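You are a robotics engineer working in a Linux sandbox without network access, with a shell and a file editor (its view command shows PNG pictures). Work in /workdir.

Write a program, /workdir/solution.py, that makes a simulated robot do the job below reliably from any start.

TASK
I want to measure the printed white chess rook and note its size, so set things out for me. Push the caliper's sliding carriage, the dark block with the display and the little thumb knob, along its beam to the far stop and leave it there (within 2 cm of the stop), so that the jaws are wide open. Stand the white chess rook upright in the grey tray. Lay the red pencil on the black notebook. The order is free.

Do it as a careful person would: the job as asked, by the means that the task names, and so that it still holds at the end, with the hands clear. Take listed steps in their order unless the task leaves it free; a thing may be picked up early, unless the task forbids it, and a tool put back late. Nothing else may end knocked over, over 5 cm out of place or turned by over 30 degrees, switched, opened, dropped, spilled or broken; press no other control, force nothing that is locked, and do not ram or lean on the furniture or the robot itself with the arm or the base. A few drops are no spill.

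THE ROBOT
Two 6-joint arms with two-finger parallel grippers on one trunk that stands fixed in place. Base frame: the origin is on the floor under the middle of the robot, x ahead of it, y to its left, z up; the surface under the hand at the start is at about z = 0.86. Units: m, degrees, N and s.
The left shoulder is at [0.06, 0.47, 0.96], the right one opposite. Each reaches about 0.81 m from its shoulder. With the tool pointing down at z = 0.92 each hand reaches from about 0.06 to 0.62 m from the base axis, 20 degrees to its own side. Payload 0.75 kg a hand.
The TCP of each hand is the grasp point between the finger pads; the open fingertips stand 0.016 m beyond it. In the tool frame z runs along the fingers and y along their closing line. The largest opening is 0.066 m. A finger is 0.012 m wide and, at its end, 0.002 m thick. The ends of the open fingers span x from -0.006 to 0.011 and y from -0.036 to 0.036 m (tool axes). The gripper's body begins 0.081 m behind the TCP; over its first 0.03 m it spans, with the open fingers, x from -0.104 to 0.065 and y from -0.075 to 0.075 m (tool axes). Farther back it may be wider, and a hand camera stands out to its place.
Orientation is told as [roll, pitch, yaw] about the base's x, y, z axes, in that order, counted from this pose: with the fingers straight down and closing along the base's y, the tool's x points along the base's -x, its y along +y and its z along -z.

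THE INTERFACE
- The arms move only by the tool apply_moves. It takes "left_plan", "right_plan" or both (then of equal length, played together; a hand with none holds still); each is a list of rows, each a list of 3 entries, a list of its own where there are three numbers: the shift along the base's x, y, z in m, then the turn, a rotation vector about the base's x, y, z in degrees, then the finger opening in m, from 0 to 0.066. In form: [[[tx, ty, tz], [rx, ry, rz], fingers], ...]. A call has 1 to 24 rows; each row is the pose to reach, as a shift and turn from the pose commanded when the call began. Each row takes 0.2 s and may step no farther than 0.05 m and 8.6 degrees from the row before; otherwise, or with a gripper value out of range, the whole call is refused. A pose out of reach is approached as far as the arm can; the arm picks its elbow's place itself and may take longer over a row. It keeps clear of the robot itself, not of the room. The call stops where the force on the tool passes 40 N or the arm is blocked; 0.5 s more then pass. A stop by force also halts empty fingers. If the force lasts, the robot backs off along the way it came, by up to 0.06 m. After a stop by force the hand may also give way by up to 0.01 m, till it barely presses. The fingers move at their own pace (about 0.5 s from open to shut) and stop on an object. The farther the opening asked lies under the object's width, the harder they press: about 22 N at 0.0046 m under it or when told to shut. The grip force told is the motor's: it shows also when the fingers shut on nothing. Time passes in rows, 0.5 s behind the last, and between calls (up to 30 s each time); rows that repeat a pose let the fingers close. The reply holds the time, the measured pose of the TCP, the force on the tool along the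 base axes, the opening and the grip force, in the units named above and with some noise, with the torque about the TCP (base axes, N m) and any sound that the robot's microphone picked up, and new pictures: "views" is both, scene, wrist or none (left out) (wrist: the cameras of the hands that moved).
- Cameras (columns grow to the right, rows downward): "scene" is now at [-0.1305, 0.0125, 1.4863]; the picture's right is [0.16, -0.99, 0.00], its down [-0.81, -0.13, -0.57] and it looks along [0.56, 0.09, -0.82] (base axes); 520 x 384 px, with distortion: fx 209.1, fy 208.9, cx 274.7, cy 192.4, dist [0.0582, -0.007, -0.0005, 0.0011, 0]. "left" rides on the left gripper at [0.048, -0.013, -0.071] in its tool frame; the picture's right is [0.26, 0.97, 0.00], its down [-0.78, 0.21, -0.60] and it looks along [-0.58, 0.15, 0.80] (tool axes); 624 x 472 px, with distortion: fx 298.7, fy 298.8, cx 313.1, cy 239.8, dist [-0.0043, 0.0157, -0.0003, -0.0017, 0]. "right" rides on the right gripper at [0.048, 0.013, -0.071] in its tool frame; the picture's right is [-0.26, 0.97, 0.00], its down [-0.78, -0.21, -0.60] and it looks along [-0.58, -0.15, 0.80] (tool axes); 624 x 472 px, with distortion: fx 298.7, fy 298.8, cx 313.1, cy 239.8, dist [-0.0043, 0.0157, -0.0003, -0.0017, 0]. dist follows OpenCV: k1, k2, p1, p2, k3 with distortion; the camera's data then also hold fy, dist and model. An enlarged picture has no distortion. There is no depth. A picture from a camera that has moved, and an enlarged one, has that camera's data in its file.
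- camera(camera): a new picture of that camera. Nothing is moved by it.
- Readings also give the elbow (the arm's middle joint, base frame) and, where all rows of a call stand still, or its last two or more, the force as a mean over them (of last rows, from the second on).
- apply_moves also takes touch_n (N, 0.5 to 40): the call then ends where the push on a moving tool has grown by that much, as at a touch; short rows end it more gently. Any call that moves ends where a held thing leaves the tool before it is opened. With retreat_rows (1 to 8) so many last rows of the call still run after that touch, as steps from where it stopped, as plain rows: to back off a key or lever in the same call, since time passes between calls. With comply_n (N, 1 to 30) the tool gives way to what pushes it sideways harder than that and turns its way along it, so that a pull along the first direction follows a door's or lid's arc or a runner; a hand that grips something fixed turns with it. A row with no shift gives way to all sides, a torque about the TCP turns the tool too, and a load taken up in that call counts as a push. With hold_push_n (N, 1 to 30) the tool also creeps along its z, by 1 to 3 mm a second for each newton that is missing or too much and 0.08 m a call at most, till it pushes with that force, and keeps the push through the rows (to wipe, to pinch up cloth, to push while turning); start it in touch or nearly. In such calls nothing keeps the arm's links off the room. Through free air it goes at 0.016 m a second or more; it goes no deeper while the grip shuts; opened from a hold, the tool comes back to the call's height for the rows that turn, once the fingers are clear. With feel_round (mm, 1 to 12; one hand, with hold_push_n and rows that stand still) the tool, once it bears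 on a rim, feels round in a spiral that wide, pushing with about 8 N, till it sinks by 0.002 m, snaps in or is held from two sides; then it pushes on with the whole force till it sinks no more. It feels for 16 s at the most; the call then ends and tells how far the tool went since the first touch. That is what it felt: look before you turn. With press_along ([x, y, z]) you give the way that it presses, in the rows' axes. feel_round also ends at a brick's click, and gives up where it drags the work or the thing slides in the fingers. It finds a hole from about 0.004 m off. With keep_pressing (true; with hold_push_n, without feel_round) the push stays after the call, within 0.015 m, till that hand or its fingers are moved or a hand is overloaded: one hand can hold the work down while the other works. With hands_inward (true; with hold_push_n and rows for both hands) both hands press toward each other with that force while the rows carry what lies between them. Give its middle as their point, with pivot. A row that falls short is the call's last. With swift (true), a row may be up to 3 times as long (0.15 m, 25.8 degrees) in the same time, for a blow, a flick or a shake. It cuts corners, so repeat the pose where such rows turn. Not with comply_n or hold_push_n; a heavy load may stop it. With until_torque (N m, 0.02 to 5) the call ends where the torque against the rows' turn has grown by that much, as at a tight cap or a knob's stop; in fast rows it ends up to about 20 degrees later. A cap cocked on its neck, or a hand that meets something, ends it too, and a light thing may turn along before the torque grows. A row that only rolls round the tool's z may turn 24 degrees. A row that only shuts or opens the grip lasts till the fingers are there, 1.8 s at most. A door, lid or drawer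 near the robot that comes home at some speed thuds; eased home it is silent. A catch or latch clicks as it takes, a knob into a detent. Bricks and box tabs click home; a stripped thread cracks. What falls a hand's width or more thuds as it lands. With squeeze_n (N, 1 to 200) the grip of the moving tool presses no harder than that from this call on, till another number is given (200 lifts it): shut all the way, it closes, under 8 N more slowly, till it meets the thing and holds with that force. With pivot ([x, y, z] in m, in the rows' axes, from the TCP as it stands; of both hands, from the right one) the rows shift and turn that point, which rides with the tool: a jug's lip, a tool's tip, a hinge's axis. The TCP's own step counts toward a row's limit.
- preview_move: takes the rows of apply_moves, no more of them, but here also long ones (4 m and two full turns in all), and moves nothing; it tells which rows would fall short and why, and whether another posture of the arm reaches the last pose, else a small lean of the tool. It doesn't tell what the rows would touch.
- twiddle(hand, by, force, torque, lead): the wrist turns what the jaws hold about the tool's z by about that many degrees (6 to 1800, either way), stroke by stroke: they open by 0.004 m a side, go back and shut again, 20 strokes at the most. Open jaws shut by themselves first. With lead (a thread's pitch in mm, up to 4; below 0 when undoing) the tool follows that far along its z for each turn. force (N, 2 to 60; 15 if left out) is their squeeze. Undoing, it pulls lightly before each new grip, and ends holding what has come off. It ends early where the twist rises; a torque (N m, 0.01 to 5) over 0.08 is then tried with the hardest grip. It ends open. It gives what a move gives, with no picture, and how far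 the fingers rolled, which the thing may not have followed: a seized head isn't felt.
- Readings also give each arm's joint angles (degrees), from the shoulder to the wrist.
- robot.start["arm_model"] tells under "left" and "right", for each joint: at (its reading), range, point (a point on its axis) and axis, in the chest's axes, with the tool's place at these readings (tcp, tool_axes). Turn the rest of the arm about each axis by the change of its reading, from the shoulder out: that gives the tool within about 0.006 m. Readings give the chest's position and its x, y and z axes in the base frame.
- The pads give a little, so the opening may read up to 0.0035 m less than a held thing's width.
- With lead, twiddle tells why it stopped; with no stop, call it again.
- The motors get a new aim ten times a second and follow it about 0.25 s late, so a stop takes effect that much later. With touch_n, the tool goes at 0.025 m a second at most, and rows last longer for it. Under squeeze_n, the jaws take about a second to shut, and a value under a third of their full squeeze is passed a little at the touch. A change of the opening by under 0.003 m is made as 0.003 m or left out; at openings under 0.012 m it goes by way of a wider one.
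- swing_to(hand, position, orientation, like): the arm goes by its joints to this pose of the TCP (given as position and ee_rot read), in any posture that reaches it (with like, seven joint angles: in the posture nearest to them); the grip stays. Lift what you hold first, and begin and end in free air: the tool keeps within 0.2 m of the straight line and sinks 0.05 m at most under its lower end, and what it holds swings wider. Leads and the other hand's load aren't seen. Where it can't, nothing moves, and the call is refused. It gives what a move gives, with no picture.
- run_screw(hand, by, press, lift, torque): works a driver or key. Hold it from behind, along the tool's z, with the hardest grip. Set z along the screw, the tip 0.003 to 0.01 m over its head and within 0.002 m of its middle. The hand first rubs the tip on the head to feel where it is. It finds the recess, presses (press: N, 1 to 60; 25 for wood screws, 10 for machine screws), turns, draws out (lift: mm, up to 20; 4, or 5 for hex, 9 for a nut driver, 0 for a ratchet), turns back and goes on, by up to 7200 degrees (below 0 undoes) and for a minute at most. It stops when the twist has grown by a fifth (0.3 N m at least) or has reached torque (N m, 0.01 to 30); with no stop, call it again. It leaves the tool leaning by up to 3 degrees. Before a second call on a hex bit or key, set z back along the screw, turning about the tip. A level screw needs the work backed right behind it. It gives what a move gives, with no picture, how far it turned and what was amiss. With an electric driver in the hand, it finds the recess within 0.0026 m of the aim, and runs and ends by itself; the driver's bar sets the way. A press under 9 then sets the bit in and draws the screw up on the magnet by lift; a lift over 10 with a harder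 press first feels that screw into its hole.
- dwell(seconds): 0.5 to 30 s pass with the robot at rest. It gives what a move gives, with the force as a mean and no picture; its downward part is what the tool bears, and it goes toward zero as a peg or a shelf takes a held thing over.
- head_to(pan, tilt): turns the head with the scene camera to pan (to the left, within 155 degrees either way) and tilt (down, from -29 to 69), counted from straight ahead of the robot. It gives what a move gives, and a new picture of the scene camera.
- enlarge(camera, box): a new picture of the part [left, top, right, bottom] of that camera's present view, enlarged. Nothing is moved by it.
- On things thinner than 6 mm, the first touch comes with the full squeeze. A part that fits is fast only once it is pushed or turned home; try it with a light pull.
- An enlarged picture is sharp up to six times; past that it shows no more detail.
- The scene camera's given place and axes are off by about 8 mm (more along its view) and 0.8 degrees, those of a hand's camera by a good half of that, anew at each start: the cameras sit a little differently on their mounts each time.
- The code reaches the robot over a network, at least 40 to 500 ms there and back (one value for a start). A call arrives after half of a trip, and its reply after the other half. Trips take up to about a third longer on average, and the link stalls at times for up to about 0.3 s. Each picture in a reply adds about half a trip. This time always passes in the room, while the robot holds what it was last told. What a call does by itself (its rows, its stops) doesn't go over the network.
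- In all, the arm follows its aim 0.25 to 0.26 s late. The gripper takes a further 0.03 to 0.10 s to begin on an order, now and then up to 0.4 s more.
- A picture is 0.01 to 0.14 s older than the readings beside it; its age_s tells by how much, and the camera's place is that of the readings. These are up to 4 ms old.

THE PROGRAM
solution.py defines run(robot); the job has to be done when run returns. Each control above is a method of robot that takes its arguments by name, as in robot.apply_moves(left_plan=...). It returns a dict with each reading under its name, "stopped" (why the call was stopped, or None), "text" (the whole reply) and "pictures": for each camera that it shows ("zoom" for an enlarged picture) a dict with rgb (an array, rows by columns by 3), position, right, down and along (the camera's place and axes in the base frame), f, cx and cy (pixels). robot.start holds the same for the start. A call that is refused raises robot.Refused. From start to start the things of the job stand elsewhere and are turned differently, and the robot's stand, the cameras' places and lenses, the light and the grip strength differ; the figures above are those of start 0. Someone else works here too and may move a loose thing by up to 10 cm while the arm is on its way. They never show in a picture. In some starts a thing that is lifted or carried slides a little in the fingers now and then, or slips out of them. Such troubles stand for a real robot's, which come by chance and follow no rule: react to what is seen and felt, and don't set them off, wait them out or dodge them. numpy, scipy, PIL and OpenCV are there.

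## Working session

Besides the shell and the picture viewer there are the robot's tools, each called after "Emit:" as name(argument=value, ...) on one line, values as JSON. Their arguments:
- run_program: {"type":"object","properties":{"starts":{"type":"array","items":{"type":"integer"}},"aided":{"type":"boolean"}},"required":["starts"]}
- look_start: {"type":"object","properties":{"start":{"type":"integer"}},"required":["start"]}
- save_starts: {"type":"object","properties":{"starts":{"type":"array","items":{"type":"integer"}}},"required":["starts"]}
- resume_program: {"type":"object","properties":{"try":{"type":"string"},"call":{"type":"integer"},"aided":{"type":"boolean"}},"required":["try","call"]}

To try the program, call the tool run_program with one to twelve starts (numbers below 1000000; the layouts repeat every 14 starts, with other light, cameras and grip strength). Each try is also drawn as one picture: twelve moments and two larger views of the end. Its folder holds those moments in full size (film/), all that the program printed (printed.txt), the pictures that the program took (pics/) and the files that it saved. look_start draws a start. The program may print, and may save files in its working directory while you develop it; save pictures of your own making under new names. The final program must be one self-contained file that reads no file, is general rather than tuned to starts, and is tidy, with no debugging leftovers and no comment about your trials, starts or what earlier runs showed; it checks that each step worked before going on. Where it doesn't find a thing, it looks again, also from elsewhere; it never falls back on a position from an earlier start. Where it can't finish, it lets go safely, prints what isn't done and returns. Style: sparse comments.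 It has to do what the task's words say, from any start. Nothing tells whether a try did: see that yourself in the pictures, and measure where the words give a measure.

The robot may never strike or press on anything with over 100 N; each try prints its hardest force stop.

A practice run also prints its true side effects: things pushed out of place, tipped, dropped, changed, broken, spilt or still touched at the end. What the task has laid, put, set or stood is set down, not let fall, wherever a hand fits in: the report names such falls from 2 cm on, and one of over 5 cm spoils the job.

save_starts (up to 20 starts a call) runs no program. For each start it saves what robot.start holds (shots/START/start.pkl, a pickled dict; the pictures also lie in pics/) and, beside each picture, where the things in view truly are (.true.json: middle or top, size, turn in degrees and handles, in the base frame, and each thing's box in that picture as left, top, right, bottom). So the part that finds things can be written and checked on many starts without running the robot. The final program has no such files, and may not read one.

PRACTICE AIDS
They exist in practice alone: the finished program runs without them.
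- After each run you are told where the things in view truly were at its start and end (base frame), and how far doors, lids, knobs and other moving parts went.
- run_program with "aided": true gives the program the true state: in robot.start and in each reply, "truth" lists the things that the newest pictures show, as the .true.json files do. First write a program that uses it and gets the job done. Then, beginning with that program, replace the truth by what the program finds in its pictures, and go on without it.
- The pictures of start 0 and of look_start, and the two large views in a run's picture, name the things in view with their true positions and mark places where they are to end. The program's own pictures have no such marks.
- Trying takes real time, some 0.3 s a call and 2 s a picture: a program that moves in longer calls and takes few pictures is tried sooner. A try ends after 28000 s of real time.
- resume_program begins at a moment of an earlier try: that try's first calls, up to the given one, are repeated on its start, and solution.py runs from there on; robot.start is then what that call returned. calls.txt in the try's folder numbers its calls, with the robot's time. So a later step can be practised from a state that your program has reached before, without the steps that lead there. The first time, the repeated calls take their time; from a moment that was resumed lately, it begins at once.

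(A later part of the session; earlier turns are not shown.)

Emit:
run_program(starts=[1,2,6,8,13], aided=true)

```text
start 1: the program ran to its end; ended at 239 s after 115 calls; force stops 0; side effects: none; picture: runs/009_start1/film.png
truly, at the start (base frame, m): caliper slider middle [0.323, -0.209, 0.868], slid to 0.0 (shut 0.0, open 0.12); chess rook middle [0.545, -0.023, 0.884], turned 47.0 degrees; parts tray top [0.49, 0.173, 0.864], turned 1.0 degrees; pencil middle [0.34, 0.063, 0.864], turned -68.0 degrees; notebook middle [0.341, 0.45, 0.866], turned -140.0 degrees; caliper middle [0.34, -0.145, 0.862], turned 90.0 degrees; parts tray middle [0.49, 0.173, 0.874], turned 1.0 degrees; kit cup middle [0.545, 0.42, 0.888], turned 90.0 degrees; soldering iron middle [0.591, 0.25, 0.899], turned -90.0 degrees; soldering iron rest middle [0.625, 0.25, 0.883], turned -90.0 degrees; corner bracket middle [0.515, -0.13, 0.88], turned 106.0 degrees; nut cup middle [0.545, 0.53, 0.89], turned 90.0 degrees; chess pawn middle [0.565, -0.085, 0.882], turned -55.0 degrees; bearing drawer middle [0.394, -0.055, 0.715], slid to 0.0 (shut 0.0, open 0.336); tinned lamp board middle [0.565, -0.2, 0.866], turned -86.0 degrees; solder reel middle [0.695, 0.38, 0.874], turned 90.0 degrees
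truly, at the end (base frame, m): caliper slider middle [0.324, -0.086, 0.868], slid to 0.12 (shut 0.0, open 0.12); chess rook middle [0.489, 0.178, 0.888], turned 77.0 degrees; parts tray top [0.49, 0.173, 0.864], turned 1.0 degrees; pencil middle [0.321, 0.463, 0.877], turned -25.0 degrees; notebook middle [0.341, 0.45, 0.866], turned -140.0 degrees; mug middle [0.35, -0.632, 0.907], turned 90.0 degrees; screw cup middle [0.545, 0.63, 0.89], turned 90.0 degrees; nut cup middle [0.545, 0.53, 0.89], turned 90.0 degrees
truly, parts that move: caliper slider slides from 0 (shut) to 120 (open) mm: 0 at the start, 0 to 120 on the way, 120 at the end; bearing drawer slides from 0 (shut) to 336 (open) mm: 0 at the start, 0 to 0 on the way, 0 at the end; reflow plate power switch turns from 0 (shut) to 44 (open) degrees: -0 at the start, -0 to -0 on the way, -0 at the end; pulley drawer slides from 0 (shut) to 336 (open) mm: 0 at the start, 0 to 0 on the way, 0 at the end; soldering station heat dial turns from 0 (shut) to 120 (open) degrees: 0 at the start, 0 to 0 on the way, 0 at the end; hand tool drawer slides from 0 (shut) to 336 (open) mm: 0 at the start, 0 to 0 on the way, 0 at the end; soldering station power switch turns from 0 (shut) to 44 (open) degrees: -0 at the start, -0 to -0 on the way, -0 at the end
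All done.

start 2: the program ran to its end; ended at 280 s after 152 calls; force stops 0; side effects: none; picture: runs/009_start2/film.png
truly, at the start (base frame, m): caliper slider middle [0.373, -0.259, 0.868], slid to 0.0 (shut 0.0, open 0.12); chess rook middle [0.519, -0.071, 0.884], turned -147.0 degrees; parts tray top [0.636, 0.074, 0.864], turned 158.0 degrees; pencil middle [0.429, 0.05, 0.864], turned 76.0 degrees; notebook middle [0.408, 0.282, 0.866], turned 114.0 degrees; caliper middle [0.39, -0.195, 0.862], turned 90.0 degrees; corner bracket middle [0.565, -0.18, 0.88], turned 106.0 degrees; chess pawn middle [0.615, -0.135, 0.882], turned -55.0 degrees; tinned lamp board middle [0.615, -0.25, 0.866], turned -86.0 degrees; bearing drawer middle [0.444, -0.105, 0.715], slid to 0.0 (shut 0.0, open 0.336); pasted sensor board middle [0.615, -0.35, 0.866], turned -96.0 degrees; parts tray middle [0.636, 0.074, 0.874], turned 158.0 degrees
truly, at the end (base frame, m): caliper slider middle [0.367, -0.13, 0.868], slid to 0.12 (shut 0.0, open 0.12); chess rook middle [0.628, 0.064, 0.888], turned -123.0 degrees; parts tray top [0.636, 0.074, 0.864], turned 158.0 degrees; pencil middle [0.364, 0.302, 0.877], turned 168.0 degrees; notebook middle [0.396, 0.313, 0.866], turned 105.0 degrees; mug middle [0.4, -0.682, 0.907], turned 90.0 degrees
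truly, parts that move: caliper slider slides from 0 (shut) to 120 (open) mm: 0 at the start, 0 to 120 on the way, 120 at the end; bearing drawer slides from 0 (shut) to 336 (open) mm: 0 at the start, 0 to 0 on the way, 0 at the end; reflow plate power switch turns from 0 (shut) to 44 (open) degrees: -0 at the start, -0 to -0 on the way, -0 at the end; pulley drawer slides from 0 (shut) to 336 (open) mm: 0 at the start, 0 to 0 on the way, 0 at the end; nozzle drawer slides from 0 (shut) to 336 (open) mm: 0 at the start, 0 to 0 on the way, 0 at the end; soldering station heat dial turns from 0 (shut) to 120 (open) degrees: 0 at the start, 0 to 0 on the way, 0 at the end; soldering station power switch turns from 0 (shut) to 44 (open) degrees: -0 at the start, -0 to -0 on the way, -0 at the end; hand tool drawer slides from 0 (shut) to 336 (open) mm: 0 at the start, 0 to 0 on the way, 0 at the end
Looking again: the hand's camera doesn't find the rook.
Looking again: the hand's camera doesn't find the rook.
All done.

start 6: the program ran to its end; ended at 251 s after 125 calls; force stops 0; side effects: none; picture: runs/009_start6/film.png
truly, at the start (base frame, m): caliper slider middle [0.323, -0.159, 0.868], slid to 0.0 (shut 0.0, open 0.12); chess rook middle [0.434, -0.019, 0.884], turned -172.0 degrees; parts tray top [0.46, 0.059, 0.864], turned 0.0 degrees; pencil middle [0.39, 0.168, 0.864], turned -16.0 degrees; notebook middle [0.332, 0.362, 0.866], turned -66.0 degrees; caliper middle [0.34, -0.095, 0.862], turned 90.0 degrees; parts tray middle [0.46, 0.059, 0.874], turned 0.0 degrees; corner bracket middle [0.515, -0.08, 0.88], turned 106.0 degrees; chess pawn middle [0.565, -0.035, 0.882], turned -55.0 degrees; tinned lamp board middle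 [0.565, -0.15, 0.866], turned -86.0 degrees; bearing drawer middle [0.394, -0.005, 0.715], slid to 0.0 (shut 0.0, open 0.336); soldering iron middle [0.591, 0.3, 0.899], turned -90.0 degrees; pasted sensor board middle [0.565, -0.25, 0.866], turned -96.0 degrees; soldering iron rest middle [0.625, 0.3, 0.883], turned -90.0 degrees; kit cup middle [0.545, 0.47, 0.888], turned 90.0 degrees
truly, at the end (base frame, m): caliper slider middle [0.324, -0.035, 0.868], slid to 0.12 (shut 0.0, open 0.12); chess rook middle [0.454, 0.053, 0.888], turned -175.0 degrees; parts tray top [0.46, 0.059, 0.864], turned 0.0 degrees; pencil middle [0.312, 0.355, 0.877], turned -3.0 degrees; notebook middle [0.332, 0.358, 0.866], turned -66.0 degrees; mug middle [0.35, -0.582, 0.907], turned 90.0 degrees; nut cup middle [0.545, 0.58, 0.89], turned 90.0 degrees
truly, parts that move: caliper slider slides from 0 (shut) to 120 (open) mm: 0 at the start, 0 to 120 on the way, 120 at the end; bearing drawer slides from 0 (shut) to 336 (open) mm: 0 at the start, 0 to 0 on the way, 0 at the end; reflow plate power switch turns from 0 (shut) to 44 (open) degrees: -0 at the start, -0 to -0 on the way, -0 at the end; pulley drawer slides from 0 (shut) to 336 (open) mm: 0 at the start, 0 to 0 on the way, 0 at the end; soldering station heat dial turns from 0 (shut) to 120 (open) degrees: 0 at the start, 0 to 0 on the way, 0 at the end; soldering station power switch turns from 0 (shut) to 44 (open) degrees: -0 at the start, -0 to -0 on the way, -0 at the end; hand tool drawer slides from 0 (shut) to 336 (open) mm: 0 at the start, 0 to 0 on the way, 0 at the end
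All done.

start 8: the program ran to its end; ended at 440 s after 210 calls; force stops 0; side effects: none; picture: runs/009_start8/film.png
truly, at the start (base frame, m): caliper slider middle [0.323, -0.309, 0.868], slid to 0.0 (shut 0.0, open 0.12); chess rook middle [0.457, -0.238, 0.884], turned 104.0 degrees; parts tray top [0.594, 0.004, 0.864], turned -44.0 degrees; pencil middle [0.439, 0.011, 0.864], turned 113.0 degrees; notebook middle [0.34, 0.382, 0.866], turned -135.0 degrees; caliper middle [0.34, -0.245, 0.862], turned 90.0 degrees; corner bracket middle [0.515, -0.23, 0.88], turned 106.0 degrees; chess pawn middle [0.565, -0.185, 0.882], turned -55.0 degrees; tinned lamp board middle [0.565, -0.3, 0.866], turned -86.0 degrees; pasted sensor board middle [0.565, -0.4, 0.866], turned -96.0 degrees; bearing drawer middle [0.394, -0.155, 0.715], slid to 0.0 (shut 0.0, open 0.336); orange case lid middle [0.565, -0.5, 0.871], turned -96.0 degrees; parts tray middle [0.594, 0.004, 0.874], turned -44.0 degrees; reflow plate power switch middle [0.712, -0.367, 0.913], turned to -0.0 degrees (shut 0.0, open 44.0); soldering station heat dial middle [0.722, -0.106, 0.913], turned to 0.0 degrees (shut 0.0, open 120.0); soldering iron middle [0.591, 0.15, 0.899], turned -90.0 degrees
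truly, at the end (base frame, m): caliper slider middle [0.321, -0.182, 0.868], slid to 0.12 (shut 0.0, open 0.12); chess rook middle [0.46, -0.236, 0.884], turned 104.0 degrees; parts tray top [0.594, 0.004, 0.864], turned -44.0 degrees; pencil middle [0.331, 0.391, 0.877], turned 161.0 degrees; notebook middle [0.341, 0.385, 0.866], turned -135.0 degrees; mug middle [0.35, -0.732, 0.907], turned 90.0 degrees; screw cup middle [0.545, 0.53, 0.89], turned 90.0 degrees
truly, parts that move: caliper slider slides from 0 (shut) to 120 (open) mm: 0 at the start, 0 to 120 on the way, 120 at the end; bearing drawer slides from 0 (shut) to 336 (open) mm: 0 at the start, 0 to 0 on the way, 0 at the end; reflow plate power switch turns from 0 (shut) to 44 (open) degrees: -0 at the start, -0 to -0 on the way, -0 at the end; soldering station heat dial turns from 0 (shut) to 120 (open) degrees: 0 at the start, 0 to 0 on the way, 0 at the end; soldering station power switch turns from 0 (shut) to 44 (open) degrees: -0 at the start, -0 to -0 on the way, -0 at the end; pulley drawer slides from 0 (shut) to 336 (open) mm: 0 at the start, 0 to 0 on the way, 0 at the end; hand tool drawer slides from 0 (shut) to 336 (open) mm: 0 at the start, 0 to 0 on the way, 0 at the end; fume extractor power switch turns from 0 (shut) to 44 (open) degrees: -0 at the start, -0 to -0 on the way, -0 at the end
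Looking again: the tray is no longer where it was.
Looking again: the hand's camera doesn't find the rook.
Looking again: the hand's camera doesn't find the rook.
Looking again: the hand's camera doesn't find the rook.
Looking again: the hand's camera doesn't find the rook.
Looking again: the tray is no longer where it was.
Not done: the rook does not stand in the tray.

start 13: the program ran to its end; ended at 294 s after 132 calls; force stops 0; side effects: none; picture: runs/009_start13/film.png
truly, at the start (base frame, m): caliper slider middle [0.323, -0.209, 0.868], slid to 0.0 (shut 0.0, open 0.12); chess rook middle [0.534, -0.009, 0.884], turned 137.0 degrees; parts tray top [0.629, 0.144, 0.864], turned 88.0 degrees; pencil middle [0.263, 0.072, 0.864], turned 85.0 degrees; notebook middle [0.377, 0.368, 0.866], turned -86.0 degrees; caliper middle [0.34, -0.145, 0.862], turned 90.0 degrees; corner bracket middle [0.515, -0.13, 0.88], turned 106.0 degrees; chess pawn middle [0.565, -0.085, 0.882], turned -55.0 degrees; soldering iron middle [0.591, 0.25, 0.899], turned -90.0 degrees; bearing drawer middle [0.394, -0.055, 0.715], slid to 0.0 (shut 0.0, open 0.336); parts tray middle [0.629, 0.144, 0.874], turned 88.0 degrees; soldering iron rest middle [0.625, 0.25, 0.883], turned -90.0 degrees; tinned lamp board middle [0.565, -0.2, 0.866], turned -86.0 degrees; kit cup middle [0.545, 0.42, 0.888], turned 90.0 degrees; pasted sensor board middle [0.565, -0.3, 0.866], turned -96.0 degrees; soldering station power switch middle [0.716, 0.058, 0.913], turned to -0.0 degrees (shut 0.0, open 44.0)
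truly, at the end (base frame, m): caliper slider middle [0.326, -0.083, 0.868], slid to 0.12 (shut 0.0, open 0.12); chess rook middle [0.517, 0.086, 0.884], turned 135.0 degrees; parts tray top [0.629, 0.144, 0.864], turned 88.0 degrees; pencil middle [0.356, 0.37, 0.877], turned 159.0 degrees; notebook middle [0.377, 0.368, 0.866], turned -86.0 degrees; mug middle [0.35, -0.632, 0.907], turned 90.0 degrees; screw cup middle [0.545, 0.63, 0.89], turned 90.0 degrees; nut cup middle [0.545, 0.53, 0.89], turned 90.0 degrees
truly, parts that move: caliper slider slides from 0 (shut) to 120 (open) mm: 0 at the start, 0 to 120 on the way, 120 at the end; bearing drawer slides from 0 (shut) to 336 (open) mm: 0 at the start, 0 to 0 on the way, 0 at the end; soldering station power switch turns from 0 (shut) to 44 (open) degrees: -0 at the start, -0 to -0 on the way, -0 at the end; reflow plate power switch turns from 0 (shut) to 44 (open) degrees: -0 at the start, -0 to -0 on the way, -0 at the end; pulley drawer slides from 0 (shut) to 336 (open) mm: 0 at the start, 0 to 0 on the way, 0 at the end; soldering station heat dial turns from 0 (shut) to 120 (open) degrees: 0 at the start, 0 to 0 on the way, 0 at the end; hand tool drawer slides from 0 (shut) to 336 (open) mm: 0 at the start, 0 to 0 on the way, 0 at the end
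Looking again: the rook is no longer where it was.
Looking again: the tray is not in sight.
Looking again: the tray is not in sight.
Looking again: the tray is not in sight.
Looking again: the tray is not in sight.
Looking again: the tray is not in sight.
Not done: the rook does not stand in the tray.
```

```bash
cd /workdir && ls && ls runs && wc -l src/*.py
```

```text
dev
layouts.txt
pics
runs
shots
solution.py
src
start0
v
002_start0
003_start0
004_start0
005_start0
006_start2
006_start8
007_start14
007_start15
007_start17
007_start18
007_start19
007_start20
007_start21
007_start23
007_start24
007_start25
007_start26
007_start27
008_start0
009_start1
009_start13
009_start2
009_start6
009_start8
  147 src/a_core.py
  169 src/c_shapes.py
  117 src/e_fit.py
  179 src/g_find.py
  157 src/m_arm.py
  109 src/n_plan.py
  252 src/p_job.py
 1130 total
```

```bash
cd /workdir && cat src/a_core.py src/c_shapes.py src/e_fit.py
```

```text
"""Opens the caliper, stands the white rook in the grey tray, lays the red pencil on the notebook."""
import copy
import itertools

import cv2
import numpy as np
from scipy import ndimage, optimize
from scipy.spatial.transform import Rotation

TABLE = 0.86
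UP = np.array([0.0, 0.0, 1.0])
TOOL_DOWN = np.diag([-1.0, 1.0, -1.0])
TIP = 0.016  # fingertips beyond the TCP
PAD = np.array([0.003, 0.0, 0.001])  # middle of the finger pads, in the tool frame
LENS = np.array([0.048, 0.0, -0.071])
WIDE, ROOK_OPENING, PENCIL_OPENING = 0.066, 0.052, 0.03
SHOULDER = {"left": np.array([0.06, 0.47, 0.96]), "right": np.array([0.06, -0.47, 0.96])}
UPPER_ARM, FOREARM, HAND = 0.306, 0.300, 0.200
PARK = {"left": np.array([0.20, 0.60, 1.15, 0, 0, 0]), "right": np.array([0.20, -0.60, 1.15, 0, 0, 0])}


class Trouble(Exception):
    """A step did not work; the job is looked at afresh."""


# ---------------------------------------------------------------- geometry
# A pose is [x, y, z, roll, pitch, yaw] of the TCP, in m and degrees; a place is (position, rotation matrix).

def wrap(angle, period=360.0):
    return (angle + period / 2) % period - period / 2


def heading(angle):
    return np.array([np.cos(np.radians(angle)), np.sin(np.radians(angle)), 0.0])


def bearing(v):
    return np.degrees(np.arctan2(v[1], v[0]))


def unit(v):
    return v / np.maximum(np.linalg.norm(v, axis=-1, keepdims=True), 1e-12)


def euler(angles):
    return Rotation.from_euler("xyz", angles, degrees=True).as_matrix()


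def axes(pose):
    return euler(pose[3:]) @ TOOL_DOWN


def shifted(pose, d):
    return np.r_[pose[:3] + d, pose[3:]]


def backed(pose, distance):
    return shifted(pose, -distance * axes(pose)[:, 2])


def upright(xy, yaw, z=TABLE):
    return np.r_[xy[:2], z], euler([0, 0, yaw])


def yaw_of(place):
    return bearing(place[1][:, 0])


def world(place, points):
    return place[0] + np.asarray(points) @ place[1].T


def local(place, points):
    return (points - place[0]) @ place[1]


def compose(frame, place):
    return world(frame, place[0]), frame[1] @ place[1]


def relative(frame, place):
    return local(frame, place[0]), frame[1].T @ place[1]


def posture(side, pose):
    """Shoulder-to-wrist distance, wrist bend, forearm roll and hand roll for a pose."""
    tool = axes(pose)
    w = pose[:3] - HAND * tool[:, 2] - SHOULDER[side]
    span = np.linalg.norm(w)
    out = unit(w * [1, 1, 0])
    cos = (span ** 2 + FOREARM ** 2 - UPPER_ARM ** 2) / (2 * span * FOREARM)
    slope = np.arcsin(w[2] / span) - np.arccos(min(cos, 1.0))
    forearm = np.cos(slope) * out + np.sin(slope) * UP
    level, hinge = np.cross(UP, out), unit(np.cross(forearm, tool[:, 2]))
    bend = np.arccos(np.clip(forearm @ tool[:, 2], -1, 1))
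    twist = np.arctan2(np.cross(level, hinge) @ forearm, level @ hinge)
    roll = np.arctan2(np.cross(hinge, tool[:, 1]) @ tool[:, 2], hinge @ tool[:, 1])
    return (span, *np.degrees([bend, twist, roll]))


def strain(side, pose):
    """0 for an easy pose, rising toward the arm's limits, infinite beyond them."""
    span, bend, twist, roll = posture(side, pose)
    if not 0.22 < span < 0.598 or not 12 < bend < 120 or abs(twist) > 120 or abs(roll) > 160:
        return np.inf
    return (max(0, span - 0.565) / 0.025) ** 2 + (max(0, 28 - bend) / 12) ** 2 + (twist / 90) ** 2 + (roll / 200) ** 2


# ---------------------------------------------------------------- cameras

class View:
    """A picture with its camera."""

    def __init__(self, picture):
        self.rgb = np.ascontiguousarray(picture["rgb"], np.uint8)
        self.origin = np.array(picture["position"], float)
        u, _, vt = np.linalg.svd(np.array([picture[k] for k in ("right", "down", "along")], float).T)
        self.axes = u @ vt
        self.f = np.array([picture["f"], picture.get("fy") or picture["f"]], float)
        self.centre = np.array([picture["cx"], picture["cy"]], float)
        dist = picture.get("dist")
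        self.dist = np.zeros(5) if dist is None else np.array(dist, float)
        self.size = np.array(self.rgb.shape[1::-1])

    def project(self, points):
        c = (np.asarray(points, float) - self.origin) @ self.axes
        depth = np.maximum(c[..., 2], 1e-3)
        x, y = np.clip(c[..., 0] / depth, -2, 2), np.clip(c[..., 1] / depth, -2, 2)
        k1, k2, p1, p2, k3 = self.dist
        r2 = x * x + y * y
        radial = 1 + r2 * (k1 + r2 * (k2 + r2 * k3))
        u = x * radial + 2 * p1 * x * y + p2 * (r2 + 2 * x * x)
        v = y * radial + p1 * (r2 + 2 * y * y) + 2 * p2 * x * y
        return np.stack([u, v], -1) * self.f + self.centre

    def ray(self, pixels):
        pixels = np.asarray(pixels, float)
        flat = cv2.undistortPoints(((pixels - self.centre) / self.f).reshape(-1, 1, 2), np.eye(3), self.dist)
        flat = flat.reshape(pixels.shape)
        return unit(np.concatenate([flat, np.ones_like(flat[..., :1])], -1) @ self.axes.T)

    def at_height(self, pixels, z):
        d = self.ray(pixels)
        return self.origin + d * ((z - self.origin[2]) / np.minimum(d[..., 2:], -1e-3))

    def contains(self, pixels, margin=1):
        return ((pixels >= margin) & (pixels <= self.size - 1 - margin)).all(-1)


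# ---------------------------------------------------------------- shapes
# Each shape has its origin under its middle.

def stroke(corners, step, closed=False):
    """Points and tangents along a polyline, as rows of six."""
    corners = np.array(corners, float)
    rows = []
    for a, b in zip(corners, np.roll(corners, -1, 0) if closed else corners[1:]):
        n = max(1, round(np.linalg.norm(b - a) / step))
        rows += [np.r_[a + (b - a) * (i + 0.5) / n, unit(b - a)] for i in range(n)]
    return np.array(rows)


def rectangle(x0, x1, y0, y1, z, step):
    return stroke([(x0, y0, z), (x1, y0, z), (x1, y1, z), (x0, y1, z)], step, closed=True)


def circle(radius, z, count):
    a = np.linspace(0, 2 * np.pi, count, endpoint=False)
    return np.c_[radius * np.cos(a), radius * np.sin(a), np.full(count, z), -np.sin(a), np.cos(a), np.zeros(count)]


def in_box(p, x0, x1, y0, y1, z0, z1, skin=0.0004):
    return ((p > np.array([x0, y0, z0]) + skin) & (p < np.array([x1, y1, z1]) - skin)).all(-1)


class Shape:
    extent = 0.06
    creases = np.zeros((0, 6))

    def solid(self, p):
        return np.zeros(p.shape[:-1], bool)

    def limbs(self, eye):
        """Lines that show only where they are the silhouette."""
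        return np.zeros((0, 6))

    def hidden(self, lines, eye, way=1):
        steps = way * np.r_[0.001, np.arange(0.002, self.extent, 0.002)][:, None, None]
        return self.solid(lines[:, :3] + steps * unit(eye - lines[:, :3])).any(0)

    def outline(self, view, place):
        """The lines that this camera would see, in the shape's own frame."""
        eye = (view.origin - place[0]) @ place[1]
        limbs = self.limbs(eye)
        lines = np.vstack([self.creases, limbs[~self.hidden(limbs, eye, -1)]])
        return lines[~self.hidden(lines, eye)]

    def cover(self, view, place):
        """The pixels that the shape may hide."""
        (a, b), mask = self.half + 0.003, np.zeros(view.rgb.shape[:2], np.uint8)
        box = itertools.product(np.linspace(-a, a, 12), (-b, b), (0, self.height))
        pixels = view.project(world(place, list(box)))
        return cv2.fillConvexPoly(mask, cv2.convexHull(pixels.astype(np.int32)), 1) > 0


class Rook(Shape):
    profile = np.array([(0, 0.017), (0.0052, 0.0171), (0.0079, 0.0164), (0.0114, 0.0121), (0.0364, 0.009),
                        (0.0397, 0.0131), (0.048, 0.0131)])
    merlon = (0.0064, 0.0125, -0.0027, 0.0027, 0.048, 0.054)
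    half, height, head = np.array([0.017, 0.017]), 0.054, np.array([0, 0, 0.044])

    def __init__(self, merlons=True):
        self.turns = [euler([0, 0, a]) for a in range(0, 360, 72)] if merlons else []
        top = rectangle(*self.merlon[:4], self.height, 0.003)
        self.creases = np.vstack([self.creases] + [np.c_[top[:, :3] @ t.T, top[:, 3:] @ t.T] for t in self.turns])

    def solid(self, p):
        radius = np.interp(p[..., 2], *self.profile.T, left=0, right=0)
        inside = np.hypot(p[..., 0], p[..., 1]) < radius - 0.0004
        for turn in self.turns:
            inside |= in_box(p @ turn, *self.merlon)
        return inside

    def limbs(self, eye):
        lines = [circle(r, z, 40) for z, r in self.profile[[0, -2]]]
        far, toward = np.hypot(eye[0], eye[1]), np.arctan2(eye[1], eye[0])
        for z in np.arange(0.001, 0.048, 0.0012):
            r = np.interp(z, *self.profile.T)
            slope = (np.interp(z + 0.0005, *self.profile.T) - np.interp(z - 0.0005, *self.profile.T)) / 0.001
            cos = (r + slope * (eye[2] - z)) / max(far, 1e-6)
            if abs(cos) < 1:
                for a in (toward + np.arccos(cos), toward - np.arccos(cos)):
                    out = np.array([np.cos(a), np.sin(a), 0])
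                    way = unit(slope * out + UP)
                    across = np.cross(unit(out - slope * UP), unit(eye - r * out - z * UP))
                    lines.append([np.r_[r * out + z * UP, across if np.isfinite(across).all() else way]])
        return np.vstack(lines)


class Tray(Shape):
    extent = 0.15
    half, wall, floor, height = np.array([0.060, 0.045]), 0.003, 0.004, 0.028

    def __init__(self):
        (a, b), w = self.half, self.wall
        self.creases = np.vstack([self.sides(a, b, self.height), self.sides(a - w, b - w, self.height),
                                  self.sides(a, b, 0.001), self.sides(a - w, b - w, self.floor)[::2]])

    @staticmethod
    def sides(a, b, z):
        lines = rectangle(-a, a, -b, b, z, 0.005)
        return lines[(np.abs(lines[:, :2]) < [a - 0.005, b - 0.005]).any(1)]

    def solid(self, p):
        (a, b), w = self.half, self.wall
        return in_box(p, -a, a, -b, b, 0, self.height) & ~in_box(p, w - a, a - w, w - b, b - w, self.floor, 1, -0.0004)


class Pencil(Shape):
    half, height, paint = np.array([0.086, 0.004]), 0.008, np.array([0.069, 0.004])


class Notebook(Shape):
    extent = 0.02
    half, height = np.array([0.105, 0.075]), 0.0125

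    def __init__(self):
        a, b = self.half
        self.creases = rectangle(-a, a, -b, b, self.height, 0.006)


class Caliper(Shape):
    """Origin under the middle of the beam, x toward the far stop, jaws toward -y."""
    extent = 0.03
    half, travel, height = np.array([0.105, 0.012]), 0.12, 0.0145

    def __init__(self, slid):
        self.slid, c, z = slid, slid - 0.065, 0.004
        self.top = np.array([c, 0, self.height])
        self.block = (c - 0.0245, c + 0.0245, -0.012, 0.012, 0.0, self.height)
        jaw = [(c - 0.026, -0.013, z), (c - 0.026, -0.048, z), (c - 0.016, -0.048, z), (c - 0.016, -0.013, z)]
        beam = [(c + 0.025, -0.008, z), (0.104, -0.008, z), (0.104, 0.008, z), (c + 0.025, 0.008, z)]
        head = [(c - 0.025, 0.008, z), (-0.105, 0.008, z), (-0.105, -0.048, z), (-0.091, -0.048, z),
                (-0.091, -0.008, z), (c - 0.025, -0.008, z)]
        self.creases = np.vstack([rectangle(*self.block[:4], self.height, 0.003),
                                  rectangle(c - 0.017, c + 0.012, -0.0058, 0.0058, self.height, 0.002),
                                  stroke(jaw, 0.004), stroke(beam, 0.004), stroke(head, 0.0035)])

    def solid(self, p):
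        return in_box(p, *self.block)


class Fingers(Shape):
    """The fingertips' outline in the tool frame."""
    extent = 0.002
    corners = np.array([(0.016, 0.0114, -0.014), (0.0087, 0.001, TIP), (-0.0006, 0.0003, TIP), (-0.0094, 0.0021, -0.019)])

    def __init__(self, opening):
        self.opening = opening
        self.creases = np.vstack([stroke(self.finger(self.corners, side), 0.001) for side in (-1, 1)])

    def finger(self, points, side):
        return (np.array(points) + [0, self.opening / 2, 0]) * [1, side, 1]

    def cover(self, view, place):
        """The pixels that the fingers hide."""
        rim = np.vstack([(0.02, 0.08, -0.028), (0.02, 0.016, -0.028), self.corners, (-0.021, 0.003, -0.064),
                         (0.0, 0.06, -0.07)])
        mask = np.zeros(view.rgb.shape[:2], np.uint8)
        for side in (-1, 1):
            pixels = view.project(world(place, self.finger(rim, side)))
            cv2.fillPoly(mask, [np.round(pixels).astype(np.int32)], 1)
        return cv2.dilate(mask, np.ones((9, 9), np.uint8)) > 0


ROOK, PLAIN_ROOK, TRAY, PENCIL, NOTEBOOK = Rook(), Rook(merlons=False), Tray(), Pencil(), Notebook()


# ---------------------------------------------------------------- fitting shapes to pictures

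class Edges:
    """Oriented colour edges of a view; `blind` marks pixels that tell nothing."""
    BINS = 12

    def __init__(self, view, blind=None, unseen=0.12):
        self.view, self.unseen = view, unseen
        self.blind = np.zeros(view.rgb.shape[:2], bool) if blind is None else blind
        r, g, b = np.moveaxis(view.rgb.astype(np.float32), -1, 0)
        self.colour = np.dstack([(r + g + b) / 3, 0.9 * (r - b), 0.9 * (r - g)])
        self.level = cv2.GaussianBlur(self.colour[..., 0], (0, 0), 5) + 30
        self.fine = self.tensor(1.0)
        self.cache = {}

    def tensor(self, sigma):
        smooth = cv2.GaussianBlur(self.colour, (0, 0), sigma)
        gx, gy = (cv2.Sobel(smooth, cv2.CV_32F, *d) / (8 * self.level[..., None]) for d in ((1, 0), (0, 1)))
        return np.dstack([(gx * gx).sum(-1), (gx * gy).sum(-1), (gy * gy).sum(-1)])

    @staticmethod
    def response(tensor, normals, floor):
        """How strongly an edge runs across the normal: its energy, and a score from 0 to 1."""
        nx, ny = normals[..., 0], normals[..., 1]
        across = tensor[..., 0] * nx * nx + 2 * tensor[..., 1] * nx * ny + tensor[..., 2] * ny * ny
        total = tensor[..., 0] + tensor[..., 2]
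        return across, np.maximum(4 * across - 3 * total, 0) / (total + floor ** 2)

    def oriented(self, sigma):
        if sigma not in self.cache:
            tensor = self.tensor(sigma)
            maps = [self.response(tensor, heading(180 * k / self.BINS).astype(np.float32), 0.028 / sigma)[1]
                    for k in range(self.BINS)]
            self.cache[sigma] = np.pad(np.where(self.blind, np.float32(0.25), maps), ((0, 0), (1, 1), (1, 1)),
                                       constant_values=0.25)
        return self.cache[sigma]

    def trace(self, lines, place):
        points = world(place, lines[:, :3])
        pixels = self.view.project(points)
        way = unit(self.view.project(points + 0.0005 * lines[:, 3:] @ place[1].T) - pixels)
        return pixels, np.c_[-way[:, 1], way[:, 0]]

    def usable(self, pixels):
        u, v = np.clip(np.round(pixels), 0, self.view.size - 1).astype(int).T
        return self.view.contains(pixels, 3) & ~self.blind[v, u]

    def profiles(self, pixels, normals, offsets):
        at = (pixels[:, None] + offsets[:, None] * normals[:, None]).astype(np.float32)
        tensor = cv2.remap(self.fine, at[..., 0], at[..., 1], cv2.INTER_LINEAR)
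        return self.response(tensor, normals[:, None], 0.02)

    def score(self, shape, place):
        """The share of the outline that lies on edges, discounted where little of it is in sight."""
        pixels, normals = self.trace(shape.outline(self.view, place), place)
        ok = self.usable(pixels)
        if ok.sum() < 12:
            return 0.0
        hits = self.profiles(pixels[ok], normals[ok], np.zeros(1))[1]
        return float(hits.sum() / (ok.sum() + self.unseen * (~ok).sum()))

    def refine(self, shape, place, spread, reaches=(6, 4, 3, 2, 2)):
        """Draws the outline onto the nearest edges; spread is the leeway in x, y, z and about them."""
        pivot = place[1] @ shape.outline(self.view, place)[:, :3].mean(0)

        def moved(x):
            turn = Rotation.from_rotvec(x[3:] * spread[3:], degrees=True).as_matrix()
            return place[0] + x[:3] * spread[:3] + pivot - turn @ pivot, turn @ place[1]

        x = np.zeros(6)
        for reach in reaches:
            lines = shape.outline(self.view, moved(x))
            pixels, normals = self.trace(lines, moved(x))
            ok = self.usable(pixels)
            if ok.sum() < 12:
                break
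            lines, pixels, normals = lines[ok], pixels[ok], normals[ok]
            offsets = np.arange(-reach, reach + 0.01, 0.25)
            energy, hits = self.profiles(pixels, normals, offsets)
            best = np.argmax(np.abs(energy) ** 0.3 * hits * np.exp(-0.5 * (offsets / reach) ** 2), 1)
            gaps, trust = offsets[best], hits[np.arange(len(best)), best]
            slopes = np.array([((self.trace(lines, moved(x + d))[0] - pixels) * normals).sum(1) / 0.01
                               for d in 0.01 * np.eye(6)]).T
            step = np.zeros(6)
            for _ in range(5):
                weights = 0.2 * trust / (1 + ((gaps - slopes @ step) / (0.35 * reach)) ** 2)
                step = np.linalg.solve(slopes.T * weights @ slopes + np.eye(6), slopes.T * weights @ gaps - x)
            x = x + step
        return moved(x)

    def locate(self, shape, guesses, radius, spread, sigma=2.0, keep=4, level=None):
        """Slides each guess up to `radius` metres over the picture; gives the best (score, place) near that level."""
        view, maps, spread = self.view, self.oriented(sigma), np.array(spread, float)
        found = []
        for place in guesses:
            lines = shape.outline(view, place)
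            if len(lines) < 12:
                continue
            middle = world(place, lines[:, :3].mean(0))
            distance = np.linalg.norm(middle - view.origin)
            pixels, normals = self.trace(lines, place)
            bins = np.round(np.arctan2(normals[:, 1], normals[:, 0]) / np.pi * self.BINS).astype(int) % self.BINS
            n = int(radius * view.f[0] / distance / sigma) + 1
            shifts = np.arange(-n, n + 1) * sigma
            u, v = (np.clip(np.round(pixels[:, k, None] + shifts + 1), 0, view.size[k] + 1).astype(int) for k in (0, 1))
            votes = maps[bins[:, None, None], v[:, :, None], u[:, None, :]].mean(0)
            row, column = np.unravel_index(votes.argmax(), votes.shape)
            pixel = view.project(middle) + shifts[[column, row]]
            position = place[0] + view.origin + distance * view.ray(pixel) - middle
            doubt = 0.0 if level is None else ((position[2] - level) / 0.08) ** 2
            found.append((votes.max() - doubt, (position, place[1])))
        found.sort(key=lambda f: -f[0])
        reaches = sigma * np.array([3, 2, 1.5, 1.2, 1.0])
        places = [self.refine(shape, place, spread, reaches) for _, place in found[:keep]]
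        return max(((self.score(shape, p), p) for p in places), key=lambda f: f[0], default=(0.0, guesses[0]))
```

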